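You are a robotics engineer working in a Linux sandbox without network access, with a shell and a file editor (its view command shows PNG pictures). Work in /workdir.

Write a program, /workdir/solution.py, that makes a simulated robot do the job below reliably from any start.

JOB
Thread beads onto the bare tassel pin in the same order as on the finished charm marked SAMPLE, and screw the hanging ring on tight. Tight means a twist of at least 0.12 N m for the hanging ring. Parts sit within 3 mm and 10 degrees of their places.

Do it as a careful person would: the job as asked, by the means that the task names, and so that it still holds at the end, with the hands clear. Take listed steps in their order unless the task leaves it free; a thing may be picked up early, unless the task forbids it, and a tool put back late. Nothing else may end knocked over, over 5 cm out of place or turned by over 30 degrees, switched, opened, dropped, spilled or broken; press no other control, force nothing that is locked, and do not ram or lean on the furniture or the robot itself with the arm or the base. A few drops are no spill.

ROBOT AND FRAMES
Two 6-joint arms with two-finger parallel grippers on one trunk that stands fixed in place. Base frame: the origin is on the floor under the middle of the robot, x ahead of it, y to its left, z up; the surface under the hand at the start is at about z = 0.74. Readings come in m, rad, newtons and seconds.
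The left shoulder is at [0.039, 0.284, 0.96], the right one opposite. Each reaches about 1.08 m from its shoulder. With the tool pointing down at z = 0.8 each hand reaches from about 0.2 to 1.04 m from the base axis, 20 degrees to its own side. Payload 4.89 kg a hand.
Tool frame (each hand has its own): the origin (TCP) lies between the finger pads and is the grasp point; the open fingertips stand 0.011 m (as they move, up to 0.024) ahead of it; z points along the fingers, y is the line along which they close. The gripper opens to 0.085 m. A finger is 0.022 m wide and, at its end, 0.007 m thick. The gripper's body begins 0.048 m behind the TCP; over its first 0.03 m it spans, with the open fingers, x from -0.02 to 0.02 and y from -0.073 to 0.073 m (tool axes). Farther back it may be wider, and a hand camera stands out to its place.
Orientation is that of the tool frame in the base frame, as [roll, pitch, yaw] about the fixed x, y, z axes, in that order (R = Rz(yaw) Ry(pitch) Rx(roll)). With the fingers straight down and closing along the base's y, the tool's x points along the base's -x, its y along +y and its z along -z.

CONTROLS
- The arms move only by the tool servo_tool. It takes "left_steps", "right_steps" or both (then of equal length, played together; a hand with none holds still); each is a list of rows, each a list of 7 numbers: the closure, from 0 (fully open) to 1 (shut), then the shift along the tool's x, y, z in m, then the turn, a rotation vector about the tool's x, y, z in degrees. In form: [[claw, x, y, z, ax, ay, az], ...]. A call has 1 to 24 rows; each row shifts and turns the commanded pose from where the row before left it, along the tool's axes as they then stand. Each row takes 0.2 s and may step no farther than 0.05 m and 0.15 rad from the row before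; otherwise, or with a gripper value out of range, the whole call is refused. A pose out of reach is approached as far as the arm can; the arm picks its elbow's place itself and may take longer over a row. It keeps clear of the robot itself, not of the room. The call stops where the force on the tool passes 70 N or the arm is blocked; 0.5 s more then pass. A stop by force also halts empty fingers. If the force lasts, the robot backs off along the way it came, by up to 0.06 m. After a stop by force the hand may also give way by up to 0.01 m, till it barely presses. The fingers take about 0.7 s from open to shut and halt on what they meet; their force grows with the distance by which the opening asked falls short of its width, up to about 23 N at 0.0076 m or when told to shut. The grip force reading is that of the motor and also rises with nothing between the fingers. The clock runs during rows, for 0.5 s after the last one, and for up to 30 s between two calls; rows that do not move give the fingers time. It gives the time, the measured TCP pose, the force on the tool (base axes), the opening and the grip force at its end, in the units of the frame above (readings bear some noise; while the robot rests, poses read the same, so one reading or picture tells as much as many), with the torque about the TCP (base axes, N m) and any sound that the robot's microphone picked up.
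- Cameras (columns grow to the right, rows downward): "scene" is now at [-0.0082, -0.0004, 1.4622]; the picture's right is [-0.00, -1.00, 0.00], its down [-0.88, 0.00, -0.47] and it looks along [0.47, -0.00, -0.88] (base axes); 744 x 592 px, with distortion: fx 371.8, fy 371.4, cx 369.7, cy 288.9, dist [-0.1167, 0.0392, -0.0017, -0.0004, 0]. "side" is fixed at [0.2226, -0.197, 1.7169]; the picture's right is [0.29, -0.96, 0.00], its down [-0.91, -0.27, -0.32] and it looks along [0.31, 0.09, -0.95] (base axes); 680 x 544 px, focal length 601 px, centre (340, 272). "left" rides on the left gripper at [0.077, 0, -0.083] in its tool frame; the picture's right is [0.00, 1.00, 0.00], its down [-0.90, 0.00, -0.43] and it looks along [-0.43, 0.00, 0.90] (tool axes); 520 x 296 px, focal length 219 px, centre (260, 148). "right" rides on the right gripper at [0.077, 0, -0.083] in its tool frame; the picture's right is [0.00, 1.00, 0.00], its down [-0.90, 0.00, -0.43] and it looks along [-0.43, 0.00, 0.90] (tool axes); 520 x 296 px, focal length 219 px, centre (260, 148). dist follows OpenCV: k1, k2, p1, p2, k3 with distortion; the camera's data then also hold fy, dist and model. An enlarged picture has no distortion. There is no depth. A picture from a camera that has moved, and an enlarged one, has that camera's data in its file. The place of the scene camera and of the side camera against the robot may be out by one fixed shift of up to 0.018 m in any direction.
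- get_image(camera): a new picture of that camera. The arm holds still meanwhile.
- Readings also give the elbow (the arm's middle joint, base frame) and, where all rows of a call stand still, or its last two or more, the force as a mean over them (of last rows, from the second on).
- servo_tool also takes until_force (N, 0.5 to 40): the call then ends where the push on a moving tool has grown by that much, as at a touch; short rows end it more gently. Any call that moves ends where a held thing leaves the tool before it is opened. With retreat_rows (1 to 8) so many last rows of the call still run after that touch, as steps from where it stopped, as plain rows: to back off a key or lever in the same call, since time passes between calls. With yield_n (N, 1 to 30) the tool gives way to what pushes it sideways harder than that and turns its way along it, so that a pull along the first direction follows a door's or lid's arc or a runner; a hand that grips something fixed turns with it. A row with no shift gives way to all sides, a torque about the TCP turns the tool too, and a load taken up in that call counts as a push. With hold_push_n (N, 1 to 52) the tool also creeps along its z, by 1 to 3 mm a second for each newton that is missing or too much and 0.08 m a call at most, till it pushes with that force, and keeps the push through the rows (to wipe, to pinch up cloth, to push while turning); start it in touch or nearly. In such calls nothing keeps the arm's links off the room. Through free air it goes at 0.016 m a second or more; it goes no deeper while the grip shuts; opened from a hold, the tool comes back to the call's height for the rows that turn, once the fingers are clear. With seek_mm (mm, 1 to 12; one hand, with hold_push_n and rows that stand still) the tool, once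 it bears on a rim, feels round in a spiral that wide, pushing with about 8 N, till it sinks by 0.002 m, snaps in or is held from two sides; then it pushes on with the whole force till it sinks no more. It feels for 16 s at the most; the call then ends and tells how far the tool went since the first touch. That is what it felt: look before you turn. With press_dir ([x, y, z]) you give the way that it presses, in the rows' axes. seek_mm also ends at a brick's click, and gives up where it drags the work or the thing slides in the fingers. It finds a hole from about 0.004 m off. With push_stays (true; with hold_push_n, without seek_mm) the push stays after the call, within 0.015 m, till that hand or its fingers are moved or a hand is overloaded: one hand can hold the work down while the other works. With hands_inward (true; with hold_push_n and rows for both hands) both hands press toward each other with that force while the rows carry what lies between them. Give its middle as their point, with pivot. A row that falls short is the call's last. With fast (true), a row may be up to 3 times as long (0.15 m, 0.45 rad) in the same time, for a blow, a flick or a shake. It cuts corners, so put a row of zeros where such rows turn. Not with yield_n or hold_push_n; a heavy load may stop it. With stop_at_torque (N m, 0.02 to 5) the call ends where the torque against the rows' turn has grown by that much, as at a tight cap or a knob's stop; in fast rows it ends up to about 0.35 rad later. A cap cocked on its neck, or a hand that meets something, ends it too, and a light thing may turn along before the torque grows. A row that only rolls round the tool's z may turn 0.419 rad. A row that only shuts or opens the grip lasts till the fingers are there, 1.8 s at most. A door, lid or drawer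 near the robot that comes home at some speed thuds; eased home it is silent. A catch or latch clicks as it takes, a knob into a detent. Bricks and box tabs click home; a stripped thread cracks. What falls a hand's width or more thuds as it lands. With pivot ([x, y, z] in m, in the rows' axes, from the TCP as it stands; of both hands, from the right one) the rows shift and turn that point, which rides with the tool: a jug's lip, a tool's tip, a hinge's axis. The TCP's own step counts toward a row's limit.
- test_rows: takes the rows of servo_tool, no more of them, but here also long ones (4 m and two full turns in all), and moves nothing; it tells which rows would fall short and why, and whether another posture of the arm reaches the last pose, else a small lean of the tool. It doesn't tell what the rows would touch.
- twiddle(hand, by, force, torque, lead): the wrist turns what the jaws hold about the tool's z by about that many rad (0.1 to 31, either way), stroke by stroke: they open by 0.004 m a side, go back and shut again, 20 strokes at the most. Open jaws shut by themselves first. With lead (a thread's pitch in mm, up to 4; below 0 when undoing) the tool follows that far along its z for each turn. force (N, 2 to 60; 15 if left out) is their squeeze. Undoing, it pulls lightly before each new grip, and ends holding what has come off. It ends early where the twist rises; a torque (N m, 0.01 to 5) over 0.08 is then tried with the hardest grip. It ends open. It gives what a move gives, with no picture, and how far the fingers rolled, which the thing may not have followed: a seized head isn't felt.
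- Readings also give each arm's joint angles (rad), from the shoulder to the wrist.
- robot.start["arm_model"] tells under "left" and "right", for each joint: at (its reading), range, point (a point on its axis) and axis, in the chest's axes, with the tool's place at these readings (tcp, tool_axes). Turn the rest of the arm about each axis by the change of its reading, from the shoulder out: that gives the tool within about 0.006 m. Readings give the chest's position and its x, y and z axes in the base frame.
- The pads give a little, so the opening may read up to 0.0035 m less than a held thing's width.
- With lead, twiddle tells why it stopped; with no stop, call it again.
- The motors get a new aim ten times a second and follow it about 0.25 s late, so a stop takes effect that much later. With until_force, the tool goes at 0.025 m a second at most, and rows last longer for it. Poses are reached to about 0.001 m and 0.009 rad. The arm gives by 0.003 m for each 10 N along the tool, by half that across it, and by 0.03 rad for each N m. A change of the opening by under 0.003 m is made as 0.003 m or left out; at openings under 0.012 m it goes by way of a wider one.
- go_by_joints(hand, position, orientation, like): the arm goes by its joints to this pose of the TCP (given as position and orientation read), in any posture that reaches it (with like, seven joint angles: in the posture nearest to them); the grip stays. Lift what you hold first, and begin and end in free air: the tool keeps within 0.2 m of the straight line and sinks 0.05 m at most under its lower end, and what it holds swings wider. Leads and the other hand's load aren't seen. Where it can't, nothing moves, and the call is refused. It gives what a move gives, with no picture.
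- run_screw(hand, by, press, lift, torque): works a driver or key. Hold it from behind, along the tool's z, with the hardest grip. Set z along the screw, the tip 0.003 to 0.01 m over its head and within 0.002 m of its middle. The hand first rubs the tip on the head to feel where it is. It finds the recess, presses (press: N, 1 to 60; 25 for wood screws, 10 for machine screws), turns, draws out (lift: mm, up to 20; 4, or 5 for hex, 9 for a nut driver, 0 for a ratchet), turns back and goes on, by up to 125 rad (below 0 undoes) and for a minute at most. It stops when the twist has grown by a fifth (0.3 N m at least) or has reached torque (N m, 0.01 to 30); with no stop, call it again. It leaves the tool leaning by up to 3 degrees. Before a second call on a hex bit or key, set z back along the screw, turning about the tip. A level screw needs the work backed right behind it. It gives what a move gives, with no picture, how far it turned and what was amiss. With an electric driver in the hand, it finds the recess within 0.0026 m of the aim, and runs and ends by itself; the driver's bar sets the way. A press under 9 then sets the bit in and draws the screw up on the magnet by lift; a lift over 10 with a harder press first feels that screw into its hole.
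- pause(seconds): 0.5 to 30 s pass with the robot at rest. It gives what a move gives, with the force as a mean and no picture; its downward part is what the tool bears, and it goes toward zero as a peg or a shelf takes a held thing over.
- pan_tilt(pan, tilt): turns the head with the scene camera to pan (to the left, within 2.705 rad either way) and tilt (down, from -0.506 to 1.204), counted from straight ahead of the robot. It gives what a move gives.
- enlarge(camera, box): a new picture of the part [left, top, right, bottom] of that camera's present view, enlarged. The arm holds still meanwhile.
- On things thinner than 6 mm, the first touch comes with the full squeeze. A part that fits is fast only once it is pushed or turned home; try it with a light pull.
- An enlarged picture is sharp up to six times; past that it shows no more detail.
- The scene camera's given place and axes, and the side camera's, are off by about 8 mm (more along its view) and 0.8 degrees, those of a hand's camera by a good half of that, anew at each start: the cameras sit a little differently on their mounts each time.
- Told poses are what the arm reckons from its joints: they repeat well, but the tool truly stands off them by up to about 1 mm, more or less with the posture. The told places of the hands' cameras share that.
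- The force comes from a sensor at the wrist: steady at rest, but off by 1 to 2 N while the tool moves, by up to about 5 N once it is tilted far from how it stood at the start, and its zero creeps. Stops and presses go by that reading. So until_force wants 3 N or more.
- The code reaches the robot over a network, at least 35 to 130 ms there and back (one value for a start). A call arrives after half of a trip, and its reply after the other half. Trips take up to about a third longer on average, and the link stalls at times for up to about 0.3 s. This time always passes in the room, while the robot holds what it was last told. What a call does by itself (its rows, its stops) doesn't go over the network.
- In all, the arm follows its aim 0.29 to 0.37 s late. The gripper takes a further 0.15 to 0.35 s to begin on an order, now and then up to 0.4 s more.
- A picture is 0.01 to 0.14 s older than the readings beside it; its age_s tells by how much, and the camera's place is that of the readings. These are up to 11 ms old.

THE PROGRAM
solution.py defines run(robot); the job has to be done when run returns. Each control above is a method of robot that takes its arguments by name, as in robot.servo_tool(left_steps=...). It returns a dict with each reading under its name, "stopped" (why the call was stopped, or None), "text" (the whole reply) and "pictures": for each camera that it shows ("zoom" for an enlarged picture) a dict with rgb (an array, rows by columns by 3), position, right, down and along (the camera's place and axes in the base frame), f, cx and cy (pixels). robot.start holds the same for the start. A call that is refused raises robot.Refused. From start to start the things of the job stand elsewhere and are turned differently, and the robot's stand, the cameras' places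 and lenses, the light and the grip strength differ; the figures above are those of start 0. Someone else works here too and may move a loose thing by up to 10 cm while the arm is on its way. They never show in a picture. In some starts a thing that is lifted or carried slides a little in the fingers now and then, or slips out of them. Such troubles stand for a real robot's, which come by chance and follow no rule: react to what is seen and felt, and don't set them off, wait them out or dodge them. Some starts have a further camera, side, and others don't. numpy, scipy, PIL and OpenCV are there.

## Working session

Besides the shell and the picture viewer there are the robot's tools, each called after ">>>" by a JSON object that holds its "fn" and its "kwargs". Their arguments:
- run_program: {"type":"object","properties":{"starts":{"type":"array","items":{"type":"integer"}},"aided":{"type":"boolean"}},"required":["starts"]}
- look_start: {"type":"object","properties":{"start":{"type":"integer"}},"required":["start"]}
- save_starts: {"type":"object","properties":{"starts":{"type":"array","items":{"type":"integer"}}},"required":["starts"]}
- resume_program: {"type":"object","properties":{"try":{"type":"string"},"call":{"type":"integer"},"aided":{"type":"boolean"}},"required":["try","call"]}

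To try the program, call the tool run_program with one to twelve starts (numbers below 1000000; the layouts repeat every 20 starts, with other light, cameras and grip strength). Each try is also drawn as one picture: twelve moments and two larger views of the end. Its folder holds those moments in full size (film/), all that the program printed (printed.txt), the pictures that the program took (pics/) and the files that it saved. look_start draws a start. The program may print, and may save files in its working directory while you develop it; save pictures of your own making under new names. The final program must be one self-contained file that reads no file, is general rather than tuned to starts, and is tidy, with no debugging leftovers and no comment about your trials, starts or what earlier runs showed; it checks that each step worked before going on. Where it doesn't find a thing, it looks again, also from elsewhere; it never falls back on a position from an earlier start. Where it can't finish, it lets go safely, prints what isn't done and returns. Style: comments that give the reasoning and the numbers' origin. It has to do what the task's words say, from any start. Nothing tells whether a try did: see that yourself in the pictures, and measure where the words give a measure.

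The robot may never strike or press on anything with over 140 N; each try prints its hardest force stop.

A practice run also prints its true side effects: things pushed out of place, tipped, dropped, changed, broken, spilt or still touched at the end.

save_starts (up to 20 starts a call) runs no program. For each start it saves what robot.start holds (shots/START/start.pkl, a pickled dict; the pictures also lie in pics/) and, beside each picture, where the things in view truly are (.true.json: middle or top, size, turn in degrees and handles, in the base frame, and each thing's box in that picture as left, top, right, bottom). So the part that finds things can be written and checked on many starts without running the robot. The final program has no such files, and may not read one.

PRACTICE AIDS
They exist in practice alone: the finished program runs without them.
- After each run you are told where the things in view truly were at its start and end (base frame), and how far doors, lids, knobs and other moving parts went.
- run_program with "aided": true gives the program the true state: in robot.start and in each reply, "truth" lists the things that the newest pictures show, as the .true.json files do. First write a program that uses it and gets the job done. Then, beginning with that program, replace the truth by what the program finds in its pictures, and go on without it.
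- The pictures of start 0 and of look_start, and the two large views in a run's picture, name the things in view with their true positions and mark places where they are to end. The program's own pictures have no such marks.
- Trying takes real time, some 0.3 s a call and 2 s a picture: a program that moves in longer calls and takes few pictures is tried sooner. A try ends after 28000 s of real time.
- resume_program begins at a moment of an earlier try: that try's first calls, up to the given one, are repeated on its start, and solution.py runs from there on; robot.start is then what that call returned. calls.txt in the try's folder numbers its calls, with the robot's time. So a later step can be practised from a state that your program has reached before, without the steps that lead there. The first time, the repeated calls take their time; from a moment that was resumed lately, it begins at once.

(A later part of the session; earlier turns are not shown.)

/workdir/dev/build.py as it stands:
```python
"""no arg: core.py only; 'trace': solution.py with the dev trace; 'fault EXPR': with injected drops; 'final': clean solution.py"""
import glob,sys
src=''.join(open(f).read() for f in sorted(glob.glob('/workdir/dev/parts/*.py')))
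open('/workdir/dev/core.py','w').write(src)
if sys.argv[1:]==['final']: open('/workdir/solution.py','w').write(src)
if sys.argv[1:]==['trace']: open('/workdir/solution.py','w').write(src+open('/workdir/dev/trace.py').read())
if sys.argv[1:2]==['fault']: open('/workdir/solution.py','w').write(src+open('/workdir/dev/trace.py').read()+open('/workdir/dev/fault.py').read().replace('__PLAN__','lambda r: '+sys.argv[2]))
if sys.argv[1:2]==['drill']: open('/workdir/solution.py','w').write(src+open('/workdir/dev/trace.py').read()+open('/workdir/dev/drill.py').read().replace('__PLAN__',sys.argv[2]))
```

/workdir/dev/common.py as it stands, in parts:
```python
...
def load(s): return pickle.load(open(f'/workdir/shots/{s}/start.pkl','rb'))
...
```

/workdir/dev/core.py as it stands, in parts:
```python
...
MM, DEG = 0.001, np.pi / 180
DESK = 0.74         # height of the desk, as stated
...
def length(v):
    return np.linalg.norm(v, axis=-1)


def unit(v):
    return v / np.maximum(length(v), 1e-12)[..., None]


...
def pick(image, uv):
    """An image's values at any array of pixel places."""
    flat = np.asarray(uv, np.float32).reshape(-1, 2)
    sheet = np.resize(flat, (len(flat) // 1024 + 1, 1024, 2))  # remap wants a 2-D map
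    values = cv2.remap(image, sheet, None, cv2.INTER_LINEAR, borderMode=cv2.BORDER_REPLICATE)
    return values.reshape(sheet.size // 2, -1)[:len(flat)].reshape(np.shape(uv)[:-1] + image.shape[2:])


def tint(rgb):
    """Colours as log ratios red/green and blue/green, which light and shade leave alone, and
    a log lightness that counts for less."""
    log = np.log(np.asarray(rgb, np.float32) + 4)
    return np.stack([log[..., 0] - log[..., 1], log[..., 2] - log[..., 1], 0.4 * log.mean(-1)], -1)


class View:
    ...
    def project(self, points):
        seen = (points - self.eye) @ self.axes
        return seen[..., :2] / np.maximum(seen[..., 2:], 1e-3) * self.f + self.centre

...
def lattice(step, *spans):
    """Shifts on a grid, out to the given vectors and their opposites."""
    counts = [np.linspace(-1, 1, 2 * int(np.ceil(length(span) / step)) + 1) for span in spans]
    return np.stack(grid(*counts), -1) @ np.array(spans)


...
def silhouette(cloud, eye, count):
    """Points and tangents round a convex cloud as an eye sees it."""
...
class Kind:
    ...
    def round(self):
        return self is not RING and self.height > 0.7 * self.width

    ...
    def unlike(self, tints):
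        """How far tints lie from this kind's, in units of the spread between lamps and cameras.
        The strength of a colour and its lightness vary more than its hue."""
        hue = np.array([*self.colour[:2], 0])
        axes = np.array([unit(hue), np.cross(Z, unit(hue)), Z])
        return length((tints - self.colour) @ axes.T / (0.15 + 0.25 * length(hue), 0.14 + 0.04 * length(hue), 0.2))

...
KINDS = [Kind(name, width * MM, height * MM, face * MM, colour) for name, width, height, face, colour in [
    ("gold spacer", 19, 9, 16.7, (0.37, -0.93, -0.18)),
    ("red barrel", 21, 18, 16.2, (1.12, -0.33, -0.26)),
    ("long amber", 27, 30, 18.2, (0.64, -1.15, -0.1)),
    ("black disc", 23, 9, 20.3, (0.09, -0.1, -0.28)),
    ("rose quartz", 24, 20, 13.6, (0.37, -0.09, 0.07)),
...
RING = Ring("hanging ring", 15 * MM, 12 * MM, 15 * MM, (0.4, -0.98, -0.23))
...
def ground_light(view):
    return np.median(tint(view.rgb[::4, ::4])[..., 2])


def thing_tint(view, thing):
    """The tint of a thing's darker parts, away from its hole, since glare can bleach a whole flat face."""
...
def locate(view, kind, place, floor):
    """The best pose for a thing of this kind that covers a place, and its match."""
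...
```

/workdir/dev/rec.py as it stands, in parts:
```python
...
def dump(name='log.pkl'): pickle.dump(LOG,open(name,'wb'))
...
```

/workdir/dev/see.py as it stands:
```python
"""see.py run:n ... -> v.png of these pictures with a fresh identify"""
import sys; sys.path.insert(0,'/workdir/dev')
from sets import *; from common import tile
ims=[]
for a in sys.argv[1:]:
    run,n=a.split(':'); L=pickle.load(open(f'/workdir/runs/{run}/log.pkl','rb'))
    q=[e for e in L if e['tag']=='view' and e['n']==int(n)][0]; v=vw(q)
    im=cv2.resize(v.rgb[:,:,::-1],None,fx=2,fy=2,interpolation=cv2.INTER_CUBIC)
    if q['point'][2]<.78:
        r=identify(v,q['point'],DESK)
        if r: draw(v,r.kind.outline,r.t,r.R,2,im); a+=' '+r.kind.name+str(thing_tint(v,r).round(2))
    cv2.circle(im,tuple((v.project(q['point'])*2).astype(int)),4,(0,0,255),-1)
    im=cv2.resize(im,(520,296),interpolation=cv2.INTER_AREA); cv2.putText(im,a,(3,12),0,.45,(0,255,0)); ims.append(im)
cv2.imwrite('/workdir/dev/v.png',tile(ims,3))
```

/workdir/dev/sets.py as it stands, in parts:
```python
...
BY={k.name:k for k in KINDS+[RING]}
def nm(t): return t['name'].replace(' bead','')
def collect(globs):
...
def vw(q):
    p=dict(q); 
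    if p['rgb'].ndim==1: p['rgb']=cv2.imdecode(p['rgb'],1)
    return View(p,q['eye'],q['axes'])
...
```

```bash
cd /workdir; cat dev/trace.py | head -90; cut -c1-190 runs/032_start149/trace.txt | sed -n 130,330p
```

```text
# ================================================================ DEV TRACE
import pickle, time
np.set_printoptions(precision=1, suppress=True, linewidth=200)
LOG = []; STATE = {}
def _mm(v): return np.round(np.asarray(v) * 1000, 1).tolist()
def _true(kind, near):
    T = [t for t in STATE.get('truth') or [] if t['name'].startswith(kind)]
    return min(T, key=lambda t: length(np.array(t['centre']) - near)) if T else None
def _err(thing, t=None, R=None):
    t = thing.t if t is None else t; R = thing.R if R is None else R
    T = _true(thing.kind.name, t)
    s = f"tilt {np.degrees(np.arccos(min(1, abs(R[2, 2])))):.0f}"
    if not T: return s
    c = t + R[:, 2] * (0.0112 if thing.kind is RING else 0)
    return s + f"/{T.get('tilt')} err {_mm(c - T['centre'])}"
def say(*a):
    LOG.append(dict(tag='say', text=' '.join(map(str, a)), n=STATE['n']))
    open('trace.txt', 'a').write(f"[{STATE['n']} t={STATE.get('time', 0):.0f}] " + ' '.join(map(str, a)) + '\n')
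class Spy:
    def __init__(self, robot): self._r = robot; self.start = robot.start; self.Refused = robot.Refused
    def __getattr__(self, name):
        def call(**kw):
            r = getattr(self._r, name)(**kw); STATE['n'] += 1
            if r.get('truth'): STATE['truth'] = r['truth']
            if 'time_s' in r: STATE['time'] = r['time_s']
            if r.get('stopped'): say('STOP', r['stopped'][:110])
            for l in r['text'].splitlines():
                if 'sound' in l.lower() or 'heard' in l.lower(): say('SOUND', l[:120])
            return r
        return call
def wrap(owner, name, after):
    f = getattr(owner, name) if not isinstance(owner, dict) else owner[name]
    def g(*a, **k):
        try: r = f(*a, **k)
        except Trouble as e:
            if not getattr(e, 'said', 0): say('TROUBLE in', name, repr(e)); e.said = 1
            raise
        after(r, *a, **k); return r
    owner.__setitem__(name, g) if isinstance(owner, dict) else setattr(owner, name, g)
def _view(v, arm, point, zoom):
    LOG.append(dict(tag='view', n=STATE['n'], rgb=cv2.imencode('.png', v.rgb)[1].ravel(), f=v.f, cx=v.centre[0] + .5, cy=v.centre[1] + .5, eye=v.eye, axes=v.axes,
                    hand=arm.name, p=arm.p, R=arm.R, gap=arm.gap, point=point, truth=STATE.get('truth')))
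def _drawn(tag, kind, t, R, score, **kw): LOG.append(dict(tag=tag, n=STATE['n'], kind=kind, t=t, R=R, score=score, **kw))
wrap(Arm, 'view', _view)
wrap(Arm, 'calibrate', lambda r, a: say('calibrate', a.name, r, _mm(a.mount[0] - CAMERA[0])))
wrap(Arm, 'able', lambda r, a, p: r or say('UNABLE', a.name, a.posture(p[0][-1], p[1][-1]).round(2).tolist()))
wrap(Arm, 'route', lambda r, a, b, g: r or say('NO ROUTE', a.name, _mm(a.p), _mm(g[0])))
G = globals()
wrap(G, 'identify', lambda r, v, p, fl, k=None: (say('identify', r and r.kind.name, _mm(p), r and _err(r)), r and _drawn('thing', r.kind.name, r.t, r.R, 0)))
wrap(G, 'settle', lambda r, v, o, *a: say('settle', o.__name__, _mm(r[0]), round(r[2], 2)))
wrap(G, 'find_tip', lambda r, v, g, b, w: (say('tip', _mm(r[0]), 'moved', _mm(r[0] - g)[:2], round(r[1], 2), (_true('tassel pin', g) or {}).get('tilt')), _drawn('tip', None, r[0], np.eye(3), r[1], bare=b)))
wrap(G, 'find_held', lambda r, v, h, g, w: (say('held', h.kind.name, _mm(r[0].t), 'moved', _mm(r[0].t - h.t), 'turned', Rotation.from_matrix(r[0].R @ h.R.T).as_rotvec(degrees=True), round(r[1], 2)), _drawn('held', h.kind.name, r[0].t, r[0].R, r[1], t0=h.t, R0=h.R, way=w)))
wrap(G, 'read_stack', lambda r, v, f: say('stack', [k.name[:5] for k in r]))
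wrap(Job, 'inspect', lambda r, a, w: STATE.get('truth') and say('   inspect', r, _err(a.held, a.p + a.R @ a.held.t, a.R @ a.held.R))); Job.inspect = staticmethod(Job.inspect)
wrap(Job, 'reach_for', lambda r, j, k: say('== grip', k.name, r.arm.name, 'lean', round(np.degrees(np.arccos(-r.R[2, 2]))), 'way', round(r.way[2], 2), 'open', _mm(r.opening - r.widths[1]), _mm(in_hand(r.thing, r.p, r.R).t), r.arm.posture(r.p, r.R).round(1).tolist()))
wrap(Job, 'entered', lambda r, j, a, h: say('entered', _mm(r), 'F', a.force))
wrap(Job, 'set_down', lambda r, j, a: say('set down', _mm(a.p)))
wrap(Job, 'line_up', lambda r, j, a: r or say('NOT LINED UP'))
wrap(Job, 'sight_pin', lambda r, j, a, k: r or say('PIN NOT SIGHTED'))
wrap(Arm, 'fingers', lambda r, a, o: say('fingers', _mm(o), _mm(a.gap), 'z', _mm(a.p[2]), 'F', a.force, 'Tz', round(a.torque[2], 2)))
for _n in ('thread_bead', 'pick_up', 'screw', 'seat_ring', 'let_go', 'put_on'): wrap(Job, _n, lambda *a: None)
wrap(Arm, 'follow', lambda r, a, p, **k: k.get('spin') == 0.135 and say('   twist', r, 'z', _mm(a.p[2]), 'F', a.force, 'Tz', round(a.torque[2], 2), (_true('hanging', a.p) or {}).get('foot_top_z')))
_run = run
def run(robot):
    STATE.update(n=0, truth=robot.start.get('truth')); LOG.clear(); t0 = time.time()
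    try: _run(Spy(robot))
    finally:
        pickle.dump(LOG, open('log.pkl', 'wb')); print('calls', STATE['n'], 'pics', sum(q['tag'] == 'view' for q in LOG), 'real', round(time.time() - t0), 'sim', round(STATE.get('time', 0)))
[199 t=270]    inspect True tilt 0/1 err [0.3, -0.5, 2.3]
[200 t=274] entered 8.2 F [-0.3 -3.4  0.6]
[201 t=276] NO ROUTE right [589.8, -76.0, 1022.3] [637.7, -277.8, 938.8]
[201 t=276] NO ROUTE right [589.8, -76.0, 1022.3] [667.1, -343.6, 910.6]
[201 t=276] NO ROUTE right [589.8, -76.0, 1022.3] [581.6, -161.3, 950.4]
[201 t=276] NO ROUTE right [589.8, -76.0, 1022.3] [623.4, -219.7, 1006.1]
[203 t=278] DRILL drop [608.2, -151.6, 923.3]
[204 t=280] SOUND heard: thud
[204 t=280] fingers 28.0 28.4 z 923.1 F [-0.7 -3.2 -1.2] Tz -0.23
[204 t=280] DRILL red [tilt 84 lean 33 gap 19] OK
[205 t=282] fingers 39.0 39.2 z 923.1 F [-0.8 -3.6 -1. ] Tz -0.27
[210 t=290] identify long amber [519.5, -400.5, 755.1] tilt 0/0 err [0.8, 0.5, 0.1]
[210 t=290] == grip long amber right lean 10 way 0.98 open 12.0 [-0.0, -0.0, 16.0] [-0.2, 0.4, 2.2, -0.1, -0.1, 2.5]
[210 t=290] fingers 39.0 39.2 z 815.1 F [-0.6  0.   0.2] Tz 0.03
[214 t=300] fingers 0 25.2 z 770.2 F [-0.8  0.1  0.4] Tz 0.02
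[215 t=300] held long amber [0.4, 0.0, 15.3] moved [0.6, -0.9, -0.1] turned [ 0.5  0.4 -0.1] 0.87
[215 t=300]    inspect True tilt 1/0 err [1.0, 0.5, 0.0]
[219 t=306] tip [588.0, -59.5, 977.0] moved [-0.0, -1.1] 0.9 0
[222 t=307] held long amber [0.5, 0.0, 15.3] moved [0.0, 0.0, 0.0] turned [-0.1  0.1  0. ] 0.85
[222 t=307]    inspect True tilt 0/1 err [-0.7, 0.7, -0.1]
[223 t=311] entered 7.6 F [0.3 1.2 1.1]
[226 t=315] DRILL drop [505.4, -238.5, 1002.6]
[227 t=316] SOUND heard: thud
[227 t=316] fingers 39.0 38.5 z 1002.6 F [-0.4  2.8  1.9] Tz -0.04
[227 t=316] DRILL lon [tilt 0 lean 10 gap 25] OK
[231 t=319] identify blue barrel [485.5, -252.5, 755.0] tilt 0/0 err [0.5, 1.7, -0.0]
[232 t=319] identify blue barrel [474.5, -244.3, 755.0] tilt 0/0 err [0.6, 1.9, -0.0]
[233 t=319] identify long amber [534.0, -302.0, 750.0] tilt 86/95 err [-1.0, 1.9, 1.5]
[234 t=319] identify red barrel [542.0, -130.0, 750.0] tilt 86/95 err [0.1, 1.9, 0.5]
[234 t=319] fingers 39.0 38.5 z 1080.5 F [-1.  -0.4 -0.8] Tz -0.05
[238 t=335] identify purple amethyst [547.0, -315.9, 756.0] tilt 1/0 err [0.2, 0.6, 0.1]
[239 t=335] identify purple amethyst [554.2, -324.4, 756.1] tilt 1/0 err [0.3, 0.6, 0.0]
[240 t=335] identify long amber [532.0, -299.1, 759.5] tilt 86/95 err [-1.1, 1.4, 1.5]
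[240 t=335] == grip long amber right lean 0 way 1.0 open 12.0 [0.0, 0.0, 16.0] [-0.0, 0.4, 2.2, 0.0, 0.0, 1.1]
[240 t=335] fingers 39.0 38.5 z 820.8 F [-1.1  0.5  0.9] Tz 0.01
[244 t=354] fingers 0 33.5 z 775.3 F [-0.8  0.   1.1] Tz 0.02
[245 t=356] fingers 39.0 39.2 z 775.4 F [-0.8 -0.1  1.9] Tz 0.03
[246 t=357] TROUBLE in pick_up Trouble('the fingers got no proper hold of the long amber')
[246 t=357] fingers 39.0 39.2 z 820.2 F [-0.4  1.4  0.1] Tz -0.01
[251 t=375] identify long amber [531.9, -299.6, 759.5] tilt 86/95 err [0.6, -0.0, 1.4]
[251 t=375] == grip long amber right lean 0 way 1.0 open 12.0 [0.0, 0.0, 16.0] [-0.0, 0.4, 2.2, 0.0, 0.0, -2.6]
[251 t=375] fingers 39.0 39.2 z 820.5 F [-0.3  0.   0.3] Tz 0.02
[255 t=391] fingers 0 33.1 z 775.9 F [-0.5  0.1  1. ] Tz 0.03
[256 t=392] fingers 39.0 38.9 z 775.1 F [-1.1  0.2  1.1] Tz 0.02
[257 t=394] TROUBLE in pick_up Trouble('the fingers got no proper hold of the long amber')
[258 t=426] fingers 0 0.0 z 1368.7 F [-1.  -1.  -0.6] Tz 0.02
[271 t=453] identify None [532.6, -301.0, 759.4] None
[272 t=453] identify long amber [492.0, -322.0, 750.0] tilt 86/95 err [0.4, 0.1, 1.5]
[273 t=453] identify None [532.6, -301.0, 759.4] None
[273 t=453] fingers 39.0 38.9 z 1370.0 F [0.  0.1 1. ] Tz 0.01
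[279 t=465] identify long amber [493.4, -320.9, 759.5] tilt 86/95 err [1.2, 1.0, 1.3]
[279 t=465] == grip long amber right lean 20 way 0.94 open 12.0 [0.0, 0.0, 16.0] [0.0, 0.4, 2.1, -0.3, -0.2, 2.6]
[279 t=465] fingers 39.0 38.9 z 817.6 F [ 0.   0.7 -0.4] Tz 0.03
[283 t=474] fingers 0 24.8 z 774.4 F [-0.1 -0.1 -0.2] Tz 0.03
[284 t=474] held long amber [-0.1, 0.0, 16.1] moved [0.2, 0.2, -0.1] turned [ 0.1  0.4 -0.1] 0.87
[284 t=474]    inspect True tilt 86/95 err [1.5, 1.0, 1.3]
[288 t=480] tip [588.5, -58.4, 977.0] moved [0.6, 1.0] 0.9 0
[291 t=481] held long amber [0.1, 0.0, 16.1] moved [0.2, -0.0, -0.1] turned [0.1 0.5 0.1] 0.74
[291 t=481]    inspect True tilt 0/179 err [-0.7, -0.8, 2.5]
[292 t=485] entered 7.8 F [-0.7 -2.9  2.4]
[293 t=486] NO ROUTE right [584.6, -72.8, 1031.8] [546.6, -329.5, 979.2]
[293 t=486] NO ROUTE right [584.6, -72.8, 1031.8] [466.1, -303.4, 971.3]
[293 t=486] NO ROUTE right [584.6, -72.8, 1031.8] [628.4, -328.2, 971.8]
[295 t=489] DRILL drop [562.0, -289.1, 961.9]
[296 t=490] SOUND heard: thud
[296 t=490] fingers 39.0 38.9 z 961.6 F [-1.1 -0.6  3.7] Tz 0.03
[296 t=490] DRILL lon <the fingers got no proper hold> <the fingers got no proper hold> [tilt 86 lean 20 gap 25] OK
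[300 t=493] identify long amber [692.0, -304.0, 750.0] tilt 85/95 err [1.5, 0.1, 1.5]
[300 t=493] fingers 39.0 38.9 z 1080.0 F [-0.8  0.4  1.1] Tz -0.01
[304 t=500] identify long amber [691.5, -302.9, 753.5] tilt 84/95 err [-1.0, 0.2, 1.4]
[304 t=500] == grip long amber right lean 30 way 0.87 open 12.0 [-0.0, -0.0, 16.0] [0.0, 0.7, 2.1, 0.5, -0.1, 0.3]
[304 t=500] fingers 39.0 38.9 z 805.3 F [-1.1  1.2  3.7] Tz -0.02
[308 t=509] fingers 0 24.8 z 767.5 F [-1.4  1.9  2.6] Tz -0.08
[309 t=509] held long amber [0.7, 0.0, 15.9] moved [0.8, -0.2, -0.4] turned [0.5 0.6 0.5] 0.8
[309 t=509]    inspect True tilt 84/95 err [-1.9, 1.3, 1.4]
[313 t=515] tip [588.5, -58.4, 977.0] moved [-0.0, 0.0] 0.93 0
[316 t=516] held long amber [0.8, -0.3, 15.8] moved [0.1, -0.4, -0.0] turned [-0.1 -5.6  0. ] 0.62
[316 t=516]    inspect True tilt 6/4 err [-0.9, -1.0, 3.2]
[316 t=516] NO ROUTE right [584.6, -72.3, 1011.0] [584.8, -73.2, 1010.4]
[316 t=516] NOT LINED UP
[320 t=528] tip [589.6, -59.9, 977.0] moved [1.2, -1.4] 0.86 0
[323 t=529] held long amber [0.7, -0.5, 15.9] moved [-0.1, -0.2, 0.0] turned [-0.  -0.4  0.3] 0.65
[323 t=529]    inspect True tilt 0/3 err [-2.0, 1.3, 2.6]
[324 t=532] STOP stopped in row 10 (right hand): the force on the tool changed by as much as was asked; the commanded pose now 
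[324 t=532] entered -3.2 F [-1.5  2.3  5.1]
[328 t=534] tip [589.9, -59.9, 977.0] moved [0.2, -0.1] 0.89 0
[331 t=536] held long amber [-0.6, -0.0, 18.4] moved [1.0, 0.5, -0.3] turned [-0.6  1.8 -1.7] 0.78
[331 t=536]    inspect True tilt 3/4 err [-0.5, 0.2, 1.2]
[334 t=537] held long amber [-0.5, -0.0, 18.3] moved [0.2, 0.0, -0.1] turned [-0.   0.5 -0. ] 0.8
[334 t=537]    inspect True tilt 0/1 err [-0.0, 0.6, 0.4]
[335 t=540] entered 7.2 F [-1.4  2.1  4.3]
[336 t=542] NO ROUTE right [573.6, -59.8, 1032.1] [670.3, -351.8, 947.2]
[336 t=542] NO ROUTE right [573.6, -59.8, 1032.1] [500.1, -328.0, 894.2]
[336 t=542] NO ROUTE right [573.6, -59.8, 1032.1] [504.3, -353.3, 915.5]
[336 t=542] NO ROUTE right [573.6, -59.8, 1032.1] [538.1, -268.7, 941.5]
[338 t=545] DRILL drop [514.6, -228.7, 913.8]
[339 t=546] SOUND heard: thud
[339 t=546] fingers 39.0 38.9 z 913.9 F [-1.   3.7  4.2] Tz -0.3
[339 t=546] DRILL lon [tilt 84 lean 30 gap 25] OK
[340 t=549] fingers 31.0 31.0 z 913.9 F [-1.2  3.1  3.8] Tz -0.22
[344 t=551] identify green jade [394.5, -210.9, 747.0] tilt 0/0 err [0.3, 0.3, -0.0]
[344 t=551] == grip green jade right lean 0 way 1.0 open 12.0 [0.0, 0.0, 18.4] [0.2, 0.3, 2.5, 0.0, 0.0, -2.5]
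[344 t=551] fingers 31.0 31.0 z 810.3 F [-0.4  0.   0.8] Tz 0.0
[348 t=559] fingers 0 18.4 z 765.4 F [-0.6  0.   0.8] Tz 0.02
[349 t=559] held green jade [0.7, 0.0, 18.4] moved [0.4, -0.2, 0.0] turned [0.  2.3 0.1] 0.9
[349 t=559]    inspect True tilt 2/0 err [0.7, 0.4, -0.0]
[353 t=564] tip [587.8, -59.7, 977.0] moved [-2.0, 0.2] 0.75 0
[356 t=565] held green jade [0.7, 0.0, 18.3] moved [-0.0, 0.0, -0.1] turned [-0.1 -1.5  0. ] 0.86
[356 t=565]    inspect True tilt 2/2 err [-0.3, 0.0, 0.2]
[357 t=569] entered 8.4 F [-1.2  0.3  1.3]
[360 t=573] DRILL drop [526.9, -324.9, 1004.2]
[361 t=574] SOUND heard: thud
[361 t=574] fingers 31.0 31.0 z 1004.2 F [-0.5  2.6 -0.3] Tz 0.05
[361 t=574] DRILL gre [tilt 0 lean 0 gap 18] OK
[365 t=576] identify long amber [518.0, -246.0, 750.0] tilt 0/0 err [0.7, 0.1, 0.0]
[366 t=576] identify green jade [496.0, -342.0, 750.0] tilt 0/180 err [0.8, 0.3, 0.0]
[366 t=576] fingers 31.0 31.0 z 1079.9 F [-0.9  1.1  0.8] Tz 0.02
[370 t=580] identify None [468.0, -350.0, 750.0] None
[371 t=580] identify None [624.0, -356.0, 750.0] None
[372 t=580] identify green jade [496.8, -341.7, 753.0] tilt 0/180 err [0.3, -0.2, -0.1]
[372 t=580] == grip green jade right lean 0 way 1.0 open 12.0 [0.0, 0.0, 18.4] [-0.1, 0.3, 2.3, 0.0, 0.0, -2.0]
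[372 t=580] fingers 31.0 31.0 z 816.4 F [-1.1  0.4  0.6] Tz 0.01
[376 t=590] fingers 0 17.6 z 770.8 F [-0.6 -0.2  0.4] Tz 0.02
[377 t=590] held green jade [-1.3, -0.0, 17.9] moved [-0.6, -0.2, -0.0] turned [-0.6  1.1 -0.1] 0.83
[377 t=590]    inspect True tilt 1/179 err [0.3, 0.4, -0.1]
[381 t=595] tip [588.1, -59.6, 977.0] moved [0.3, 0.1] 0.68 0
[384 t=596] held green jade [-1.3, 0.0, 17.8] moved [-0.0, 0.1, -0.1] turned [-0.3 -0.2  0. ] 0.86
[384 t=596]    inspect True tilt 0/179 err [0.2, 0.3, -0.7]
[385 t=600] entered 8.1 F [-0.5  0.1  0.9]
[388 t=604] DRILL drop [684.7, -167.5, 914.9]
[389 t=605] SOUND heard: thud
[389 t=605] fingers 31.0 31.3 z 914.7 F [ 0.2 -1.1  0. ] Tz 0.04
[389 t=605] DRILL gre [tilt 0 lean 0 gap 18] OK
[393 t=608] identify green jade [610.0, -130.0, 750.0] tilt 86/96 err [1.0, -0.2, 0.5]
[394 t=608] identify None [626.0, -78.0, 750.0] None
[394 t=608] fingers 31.0 31.3 z 1080.3 F [-1.1  1.2  0.2] Tz 0.01
[398 t=612] identify None [610.0, -131.2, 749.5] None
[398 t=612] TROUBLE in reach_for Trouble('the green jade was not seen where it had been')
[402 t=617] identify green jade [610.0, -132.0, 750.0] tilt 89/96 err [1.4, -0.6, 0.5]
[403 t=617] identify black disc [688.0, 0.0, 750.0] tilt 0/0 err [1.8, -0.6, 0.5]
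[404 t=617] identify None [842.0, -128.0, 750.0] None
[405 t=617] identify None [626.0, -76.0, 750.0] None
[406 t=617] identify None [626.0, -42.0, 750.0] None
[406 t=617] fingers 31.0 31.3 z 1079.8 F [-0.3  0.9  0.3] Tz 0.02
[410 t=623] identify None [610.4, -131.6, 749.5] None
[410 t=623] TROUBLE in reach_for Trouble('the green jade was not seen where it had been')
[414 t=626] identify green jade [610.0, -132.0, 750.0] tilt 84/96 err [1.0, -0.2, 0.5]
[415 t=626] identify None [842.0, -124.0, 750.0] None
[416 t=626] identify None [626.0, -66.0, 750.0] None
[416 t=626] fingers 31.0 31.3 z 1079.8 F [-0.5  1.   0.8] Tz 0.0
[420 t=632] identify None [610.0, -131.2, 749.5] None
[420 t=632] TROUBLE in reach_for Trouble('the green jade was not seen where it had been')
[424 t=637] identify green jade [610.0, -132.0, 750.0] tilt 84/96 err [0.9, -0.2, 0.5]
[425 t=637] identify None [842.0, -124.0, 750.0] None
[426 t=637] identify None [626.0, -70.0, 750.0] None
[427 t=637] identify None [626.0, -46.0, 750.0] None
[427 t=637] fingers 31.0 31.3 z 1080.3 F [-1.1  1.   0.4] Tz 0.02
[432 t=648] identify None [609.9, -131.2, 749.5] None
[432 t=648] TROUBLE in reach_for Trouble('the green jade was not seen where it had been')
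[436 t=651] identify green jade [610.0, -130.0, 750.0] tilt 84/96 err [-0.8, 0.6, 0.5]
[437 t=651] identify None [626.0, -66.0, 750.0] None
[438 t=651] identify None [626.0, -38.0, 750.0] None
[438 t=651] fingers 31.0 31.3 z 1080.8 F [-0.2 -0.7 -1.1] Tz -0.04
[442 t=659] identify None [608.2, -130.4, 749.5] None
[442 t=659] TROUBLE in reach_for Trouble('the green jade was not seen where it had been')
[446 t=663] identify green jade [608.0, -132.0, 750.0] tilt 84/96 err [0.8, -0.5, 0.5]
[447 t=663] identify None [840.0, -126.0, 750.0] None
[448 t=667] fingers 31.0 31.0 z 1371.0 F [-1.2 -0.7 -0.8] Tz 0.02
[454 t=678] identify None [609.8, -131.5, 749.5] None
[454 t=678] TROUBLE in reach_for Trouble('the green jade was not seen where it had been')
[458 t=683] identify green jade [608.0, -130.0, 750.0] tilt 84/96 err [-0.3, 0.6, 0.5]
[459 t=683] identify None [626.0, -44.0, 750.0] None
[459 t=683] fingers 31.0 31.3 z 1368.4 F [-0.4  0.   0.9] Tz 0.02
[465 t=693] identify None [608.7, -130.4, 749.5] None
[465 t=693] TROUBLE in reach_for Trouble('the green jade was not seen where it had been')
[469 t=698] identify green jade [610.0, -130.0, 750.0] tilt 84/96 err [-0.4, 1.2, 0.5]
[470 t=698] identify None [626.0, -66.0, 750.0] None
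[471 t=698] identify None [626.0, -36.0, 750.0] None
[471 t=698] fingers 31.0 31.3 z 1080.3 F [-0.3 -0.5 -1.3] Tz 0.0
[475 t=706] identify None [608.6, -129.8, 749.5] None
[475 t=706] TROUBLE in reach_for Trouble('the green jade was not seen where it had been')
[475 t=706] DRILL gre <the green jade was not seen> <the green jade was not seen> <the green jade was not seen> <the green jade was not seen> <the green jade was not seen> <the green jade wa
[476 t=709] fingers 35.0 35.3 z 794.8 F [ 0.2 -2.8 -0.4] Tz -0.09
[480 t=714] identify white disc [553.8, 56.6, 744.5] tilt 0/0 err [0.3, 0.1, 0.6]
[480 t=714] == grip white disc right lean 0 way 1.0 open 12.0 [0.0, 0.0, 20.8] [0.6, 0.7, 1.6, 0.0, 0.0, -2.2]
[480 t=714] fingers 35.0 35.3 z 810.6 F [-0.5  0.9  0.8] Tz 0.01
[485 t=723] fingers 0 21.2 z 764.5 F [-1.2 -0.5  2.8] Tz 0.02
[486 t=723] held white disc [-0.3, 0.0, 19.9] moved [-0.4, 0.3, 0.0] turned [ 0.1  0.9 -0.1] 0.94
[486 t=723]    inspect True tilt 1/0 err [-0.1, -0.1, -0.4]
[490 t=728] tip [588.1, -59.9, 977.0] moved [-0.0, -0.3] 0.79 0
[493 t=729] held white disc [-0.3, 0.0, 19.9] moved [-0.0, 0.0, 0.0] turned [-0.   0.2 -0.1] 0.75
[493 t=729]    inspect True tilt 0/0 err [0.0, -0.0, 0.3]
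[494 t=732] entered 8.9 F [-0.7  0.2  0. ]
[497 t=736] DRILL drop [540.9, -286.1, 997.4]
[498 t=738] SOUND heard: thud
[498 t=738] fingers 35.0 35.3 z 997.1 F [-0.7  0.4  1.1] Tz 0.0
[498 t=738] DRILL whi [tilt 0 lean 0 gap 21] OK
[502 t=739] identify green jade [610.0, -130.0, 750.0] tilt 85/96 err [1.7, -0.2, 0.5]
[503 t=739] identify white disc [548.0, -290.0, 750.0] tilt 0/0 err [1.5, -0.7, 0.5]
[503 t=739] fingers 35.0 35.3 z 1080.8 F [-1.4  0.9  0.8] Tz -0.01
[507 t=743] identify black disc [549.5, -290.7, 750.5] tilt 0/0 err [-139.5, -292.5, 6.7]
```

```bash
cd /workdir; python dev/see.py 032_start149:393 032_start149:398 032_start149:410 032_start149:420 032_start149:432 032_start149:442 032_start149:240 032_start149:251 032_start149:507
```

```text
(no output)
```

View /workdir/dev/v.png

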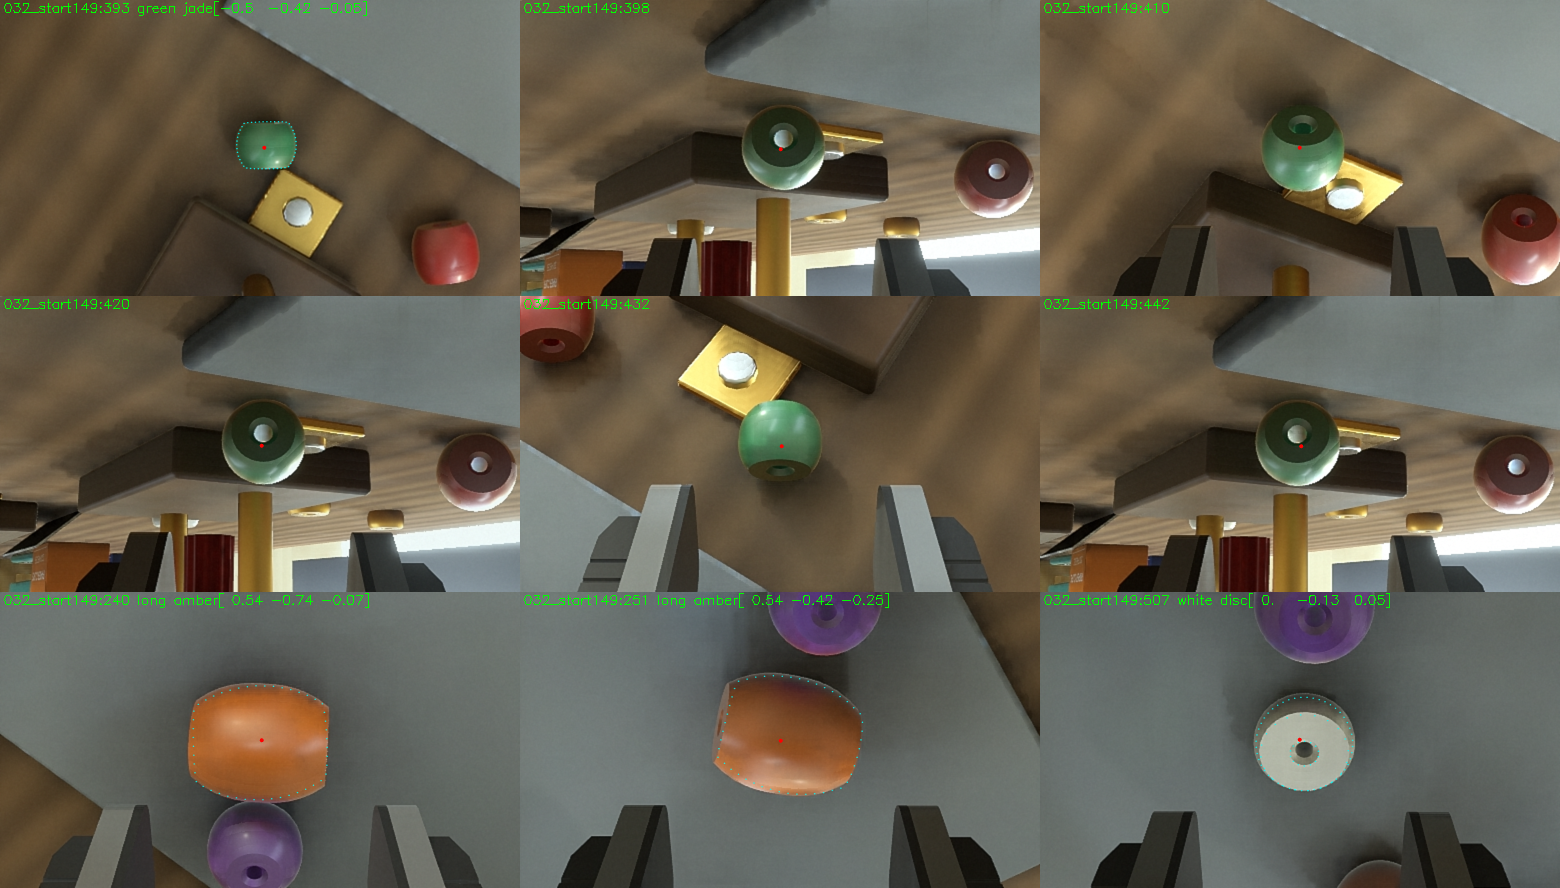

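```bash
cd /workdir/dev; python build.py; cat > /tmp/d1.py <<'E'
import sys; sys.path.insert(0,'/workdir/dev')
from sets import *
for a in sys.argv[1:]:
    run,n=a.split(':'); L=pickle.load(open(f'/workdir/runs/{run}/log.pkl','rb'))
    q=[e for e in L if e['tag']=='view' and e['n']==int(n)][0]; v=vw(q); place=q['point']
    patch = tint(pick(v.rgb, v.project(place + lattice(2 * MM, 0.01 * X, 0.01 * Y))))
    print(a,'elev',np.degrees(np.arcsin(unit(v.eye-place)[2])).round(), 'dist',length(v.eye-place).round(3),'ground',ground_light(v).round(2))
    for kind in (*KINDS,RING):
        patch[:, 2] = kind.colour[2]
        pc=np.percentile(kind.unlike(patch), 10)
        if pc<2.5:
            th,sc=locate(v,kind,place,DESK if place[2]<.7505 and 'green' in kind.name else DESK+.006)
            tt=thing_tint(v,th)
            print('  ',kind.name,pc.round(2),round(sc,2),tt.round(2),kind.unlike(tt).round(2),(th.t*1000).round(1),th.R[:,2].round(2))
E
python /tmp/d1.py 032_start149:393 032_start149:398 032_start149:410 032_start149:432 032_start149:442 032_start149:507; cat sets.py t_id.py
```

```text
032_start149:393 elev 81.0 dist 0.426 ground 1.73
   gold spacer 1.45 0.56 [-0.34 -0.43 -0.11] 3.23 [ 610.8 -131.9  750.5] [ 0. -0.  1.]
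   red barrel 2.45 0.47 [ 0.16 -0.34 -0.19] 2.6 [ 614.5 -133.6  757.2] [-0.39  0.03  0.92]
   long amber 1.84 0.39 [ 0.15 -0.32 -0.1 ] 2.01 [ 614.6 -139.2  763.3] [-0.02  0.36  0.93]
   black disc 1.0 0.43 [ 0.15 -0.35 -0.19] 1.55 [ 611.5 -130.5  747.7] [-0.21 -0.26  0.94]
   rose quartz 1.64 0.42 [ 0.17 -0.34 -0.17] 2.33 [ 613.  -134.9  758. ] [-0.52  0.85  0.  ]
   white disc 1.15 0.43 [ 0.15 -0.35 -0.19] 2.54 [ 611.5 -130.5  747.7] [-0.21 -0.26  0.94]
   green jade 0.19 0.91 [-0.5  -0.42 -0.05] 0.57 [ 610.  -131.2  749.5] [-0.52  0.85  0.07]
   hanging ring 1.53 0.44 [ 0.17 -0.31 -0.3 ] 1.77 [ 610.1 -112.7  754.3] [ 0.02 -0.99 -0.15]
032_start149:398 elev 13.0 dist 0.156 ground 1.82
   gold spacer 1.54 0.47 [-0.17 -0.61 -0.43] 2.77 [ 607.5 -127.5  747.1] [-0.   -0.36  0.93]
   long amber 2.0 0.3 [ 0.14 -0.3  -0.32] 2.35 [ 637.1 -157.6  759.6] [-0.22 -0.96 -0.18]
   black disc 1.51 0.4 [ 0.14 -0.46 -0.53] 2.46 [ 616.5 -123.7  750.5] [ 0. -0.  1.]
   rose quartz 2.27 0.29 [ 0.1  -0.48 -0.46] 3.95 [ 629.4 -155.5  756.1] [-0.  0.  1.]
   white disc 1.56 0.4 [ 0.14 -0.46 -0.53] 4.24 [ 616.5 -123.7  750.5] [ 0. -0.  1.]
   green jade 1.08 0.85 [-0.18 -0.6  -0.42] 2.81 [ 609.7 -131.6  749.2] [ 0.5  -0.85 -0.16]
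   hanging ring 1.62 0.76 [-0.18 -0.6  -0.41] 2.73 [ 622.2 -153.5  754.9] [-0.57  0.79 -0.23]
032_start149:410 elev 41.0 dist 0.157 ground 1.8
   gold spacer 1.66 0.45 [-0.23 -0.62 -0.32] 2.88 [ 610.1 -132.2  750.5] [-0. -0.  1.]
   long amber 2.04 0.28 [ 0.14 -0.36 -0.16] 1.98 [ 615.5 -154.7  763.2] [0.33 0.01 0.95]
   black disc 1.23 0.43 [-0.08 -0.49 -0.31] 2.82 [ 617.5 -141.5  757.4] [0.26 0.96 0.  ]
   rose quartz 1.77 0.32 [ 0.09 -0.52 -0.12] 3.31 [ 603.5 -138.8  756. ] [-0. -0.  1.]
   white disc 1.35 0.43 [-0.08 -0.49 -0.31] 3.62 [ 617.5 -141.5  757.4] [0.26 0.96 0.  ]
   green jade 0.55 0.81 [-0.21 -0.63 -0.33] 2.62 [ 609.9 -131.7  749.4] [ 0.5  -0.86 -0.13]
   hanging ring 1.74 0.35 [-0.24 -0.62 -0.33] 2.92 [ 612.6 -135.8  754.3] [-0.99  0.01 -0.13]
032_start149:432 elev 61.0 dist 0.16 ground 1.77
   gold spacer 1.55 0.55 [-0.02 -0.55 -0.24] 1.77 [ 608.9 -130.6  750.5] [-0. -0.  1.]
   red barrel 2.47 0.34 [ 0.13 -0.36 -0.24] 2.68 [ 612.1 -135.3  755. ] [-0. -0.  1.]
   long amber 2.01 0.28 [ 0.11 -0.28 -0.03] 2.15 [ 601.6 -133.9  761.1] [-0. -0.  1.]
   black disc 0.99 0.38 [ 0.1  -0.53 -0.24] 2.6 [ 609.9 -129.1  747.7] [0.04 0.38 0.92]
   rose quartz 1.65 0.33 [ 0.14 -0.32 -0.2 ] 2.36 [ 614.9 -135.9  757.7] [-0.38  0.07  0.92]
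   white disc 1.05 0.38 [ 0.1  -0.53 -0.24] 3.36 [ 609.9 -129.1  747.7] [0.04 0.38 0.92]
   green jade 0.35 0.77 [ 0.02 -0.58 -0.24] 3.18 [ 608.8 -130.3  749.5] [-0.51  0.85  0.12]
   hanging ring 1.63 0.31 [ 0.01 -0.57 -0.25] 1.71 [ 610.4 -131.2  752. ] [-0. -0.  1.]
032_start149:442 elev 13.0 dist 0.155 ground 1.83
   gold spacer 1.63 0.49 [-0.16 -0.61 -0.43] 2.72 [ 607.8 -127.2  747.1] [-0.   -0.36  0.93]
   long amber 2.06 0.26 [ 0.15 -0.32 -0.31] 2.29 [ 637.8 -159.   759.6] [ 0.88  0.48 -0.01]
   black disc 1.09 0.36 [ 0.13 -0.46 -0.53] 2.47 [ 616.5 -123.9  750.5] [ 0. -0.  1.]
   rose quartz 1.94 0.26 [ 0.1  -0.49 -0.47] 4.03 [ 628.3 -154.6  756. ] [-0. -0.  1.]
   white disc 0.84 0.36 [ 0.13 -0.46 -0.53] 4.23 [ 616.5 -123.9  750.5] [ 0. -0.  1.]
   green jade 1.1 0.85 [-0.17 -0.6  -0.43] 2.86 [ 610.  -131.6  749.3] [ 0.5  -0.85 -0.16]
   hanging ring 1.71 0.71 [-0.16 -0.6  -0.43] 2.65 [ 622.7 -153.3  754.8] [-0.41  0.87 -0.26]
032_start149:507 elev 61.0 dist 0.161 ground 1.85
   gold spacer 2.16 0.68 [-0.02 -0.08  0.21] 3.05 [ 548.7 -291.1  755.5] [-0.24  0.97 -0.11]
   long amber 2.49 0.5 [-0.05 -0.06 -0.17] 2.74 [ 551.4 -304.   761.5] [0.02 0.11 0.99]
   black disc 0.65 0.94 [ 0.01 -0.14 -0.06] 1.28 [ 548.5 -290.5  750.7] [-0.  0.  1.]
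   rose quartz 1.63 0.68 [-0.02 -0.11 -0.19] 2.11 [ 549.9 -296.5  758. ] [ 0.89  0.46 -0.01]
   white disc 0.38 0.94 [ 0.01 -0.14 -0.06] 1.37 [ 548.5 -290.5  750.7] [-0.  0.  1.]
   green jade 1.87 0.58 [-0.02 -0.09  0.21] 2.6 [ 548.9 -292.   755.8] [-0.13  0.54  0.83]
   blue barrel 2.15 0.69 [ 0.01 -0.14 -0.06] 2.53 [ 549.  -294.3  757.2] [ 0.26 -0.22  0.94]
   purple amethyst 2.36 0.68 [-0.02 -0.11 -0.19] 2.43 [ 549.9 -296.5  758. ] [ 0.89  0.46 -0.01]
   hanging ring 2.23 0.4 [-0.06 -0.03 -0.07] 2.69 [ 563.6 -284.4  754.3] [-0.91 -0.39 -0.17]
"""collect close-ups and in-hand pictures of traced runs: sets.py 'GLOB' ... -> /tmp/sets.pkl"""
import sys; sys.path.insert(0,'/workdir/dev')
from rec import *; import glob
BY={k.name:k for k in KINDS+[RING]}
def nm(t): return t['name'].replace(' bead','')
def collect(globs):
    close,held=[],[]
    for run in sorted(sum((glob.glob('/workdir/runs/'+g) for g in globs),[])):
        try: L=pickle.load(open(run+'/log.pkl','rb'))
        except FileNotFoundError: continue
        q=None
        for e in L:
            if e['tag']=='view': q=e; q['run']=run.split('/')[-1]
            elif not q or not q.get('truth'): continue
            elif e['tag']=='say' and e['text'].startswith('identify') and e['n']==q['n']:
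                T=[t for t in q['truth'] if nm(t) in BY and length((np.array(t['centre'])-q['point'])[:2])<.016 and abs(t['centre'][2]-q['point'][2])<.013]
                T.sort(key=lambda t:length(np.array(t['centre'])-q['point']))
                close.append((q,T[0] if T else None))
            elif e['tag']=='held':
                pos=q['p']+q['R']@np.array([0,0,.02]); T=[t for t in q['truth'] if nm(t)==e['kind']]
                if T: held.append((q,e,min(T,key=lambda t:length(np.array(t['centre'])-pos))))
    return close,held
def vw(q):
    p=dict(q); 
    if p['rgb'].ndim==1: p['rgb']=cv2.imdecode(p['rgb'],1)
    return View(p,q['eye'],q['axes'])
if __name__=='__main__':
    S=collect(sys.argv[1:]); pickle.dump(S,open('/tmp/sets.pkl','wb')); print(len(S[0]),sum(t is not None for _,t in S[0]),len(S[1]))
import sys; sys.path.insert(0,'/workdir/dev')
from sets import *
from multiprocessing import Pool
close,_=pickle.load(open('/tmp/sets.pkl','rb'))
only=sys.argv[1:] 
def one(i):
    q,T=close[i]
    if q['point'][2]>.78 or (only and not(T and nm(T).startswith(tuple(only)))): return None
    floor=DESK+(.006 if (T and T['foot_top_z'][0]>.743) else 0); place=q['point']
    if T and nm(T)=='hanging ring' and abs(place[2]-.75)>1e-4: place=place+.7*(np.array(T['centre'])-place)
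    r=identify(vw(q),place,floor)
    if not T: return r and ('FALSE',q['run'],q['n'],r.kind.name,place.round(3))
    if not r: return 'MISS',q['run'],q['n'],nm(T),T['tilt'],((np.array(T['centre'])-place)*1000).round(0)
    if r.kind.name!=nm(T): return 'WRONG',q['run'],q['n'],nm(T),T['tilt'],r.kind.name
    e=(r.t+r.R[:,2]*.0115*(r.kind is RING)-T['centre'])*1000; tilt=np.degrees(np.arccos(abs(r.R[2,2]).clip(0,1))); tt=min(T['tilt'],180-T['tilt'])
    if length(e)>3.5 or abs(tilt-tt)>7: return 'OFF',q['run'],q['n'],nm(T),T['tilt'],round(tilt),e.round(1)
    return 'ok',
with Pool(2) as p: R=[r for r in p.map(one,range(len(close)),8) if r]
for r in R:
    if r[0]!='ok': print(*r)
print(sum(r[0]=='ok' for r in R),'ok')
```

```bash
cd /workdir/dev; ls -la /tmp/sets.pkl; du -sh ../runs; for r in $(ls ../runs | cut -d_ -f1 | sort -u); do echo -n "$r:$(ls ../runs/${r}_*/log.pkl 2>/dev/null | wc -l) "; done; echo; cat rec.py | head -30; df -h /tmp | tail -1; free -m
```

```text
-rw-r--r-- 1 agent agent 378290045 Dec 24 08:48 /tmp/sets.pkl
5.3G	../runs
002:0 003:0 004:0 005:0 006:0 007:0 008:0 009:0 010:1 011:0 012:2 013:10 014:1 015:1 016:8 017:0 018:0 019:6 020:12 021:4 022:6 023:0 024:0 025:4 026:4 027:4 028:4 029:12 030:0 031:8 032:6 
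"""dev helpers for runs"""
import sys; sys.path.insert(0,'/workdir/dev')
from core import *
import pickle
np.set_printoptions(precision=4,suppress=True,linewidth=200)
LOG=[]
def keep(tag,v,arm=None,**kw):
    LOG.append(dict(tag=tag,rgb=cv2.imencode('.png',v.rgb)[1].ravel(),f=v.f,cx=v.centre[0]+.5,cy=v.centre[1]+.5,eye=v.eye,axes=v.axes,
      hand=arm and arm.name,p=arm and arm.p,R=arm and arm.R,gap=arm and arm.gap,**kw)); return v
def dump(name='log.pkl'): pickle.dump(LOG,open(name,'wb'))
def undump(name):
    L=pickle.load(open(name,'rb'))
    for q in L:
        if 'rgb' in q: q['rgb']=cv2.imdecode(q['rgb'],1)
    return L
def true_frames(T):
    pin=[t for t in T if t['name']=='tassel pin'][0]; sm=[t for t in T if t['name']=='finished charm'][0]
    d=np.array(sm['centre'])-pin['centre']; yaw=np.degrees(np.arctan2(d[1],d[0])-np.arctan2(.17,.06))
    R=turn(round(yaw/5)*5*DEG*Z)
    return (np.array([*pin['centre'][:2],DESK]),R),(np.array([*sm['centre'][:2],DESK]),R)
def draw(view,outline,t,R,k=2,im=None,col=(255,255,0)):
    if im is None: im=cv2.resize(view.rgb[:,:,::-1],None,fx=k,fy=k,interpolation=cv2.INTER_CUBIC)
    for u in view.trace(outline,t,R)[1]: cv2.circle(im,tuple(np.round(((u+.5)*k-.5)*16).astype(int)),12,col,-1,cv2.LINE_AA,4)
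    return im
/dev/vda        252G  7.3G   74G   9% /
               total        used        free      shared  buff/cache   available
Mem:            3984         378        3296          13         563        3606
Swap:              0           0           0
```

```bash
cd /workdir/dev; cat > t_bands.py <<'E'
"""tints of brightness bands for every close-up with truth -> /tmp/bands.pkl"""
import sys; sys.path.insert(0,'/workdir/dev')
from sets import *
from multiprocessing import Pool
cv2.setNumThreads(1)
def one(run):
    close,_=collect([run]); out=[]
    for q,T in close:
        if not T: continue
        v=vw(q); kind=BY[nm(T)]; place=q['point']; pin=place[2]>.78
        floor=T['foot_top_z'][0] if pin else DESK+(.006 if T['foot_top_z'][0]>.743 else 0)
        if kind is RING and abs(place[2]-.75)>1e-4: place=place+.7*(np.array(T['centre'])-place)
        th,sc=locate(v,kind,place,floor)
        rim = silhouette(kind.cloud, (v.eye - th.t) @ th.R, 32)[0] @ th.R.T
        points = th.t + np.multiply.outer(np.arange(0.5, 0.97, 0.02), rim).reshape(-1, 3)
        px = tint(pick(v.rgb, v.project(points))); px=px[np.argsort(px[:,2])]-ground_light(v)*Z
        out.append(dict(run=run,n=q['n'],kind=kind.name,score=sc,px=px.astype(np.float16),pin=pin,tilt=T['tilt'],err=length(th.t+th.R[:,2]*.0115*(kind is RING)-T['centre']),dist=length(v.eye-place),elev=unit(v.eye-place)[2]))
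    return out
runs=sorted(os.path.basename(os.path.dirname(p)) for p in glob.glob('/workdir/runs/0[123]*/log.pkl') if p.split('/')[-2]>='013')if (os:=__import__('os')) else 0
with Pool(2) as p: R=sum(p.map(one,runs,1),[])
pickle.dump(R,open('/tmp/bands.pkl','wb')); print(len(R))
E
time OMP_NUM_THREADS=1 python t_bands.py
```

```text
Still running in the background as job /tmp/bash_jobs.1000/7acb53077544 (pid 9113).
```

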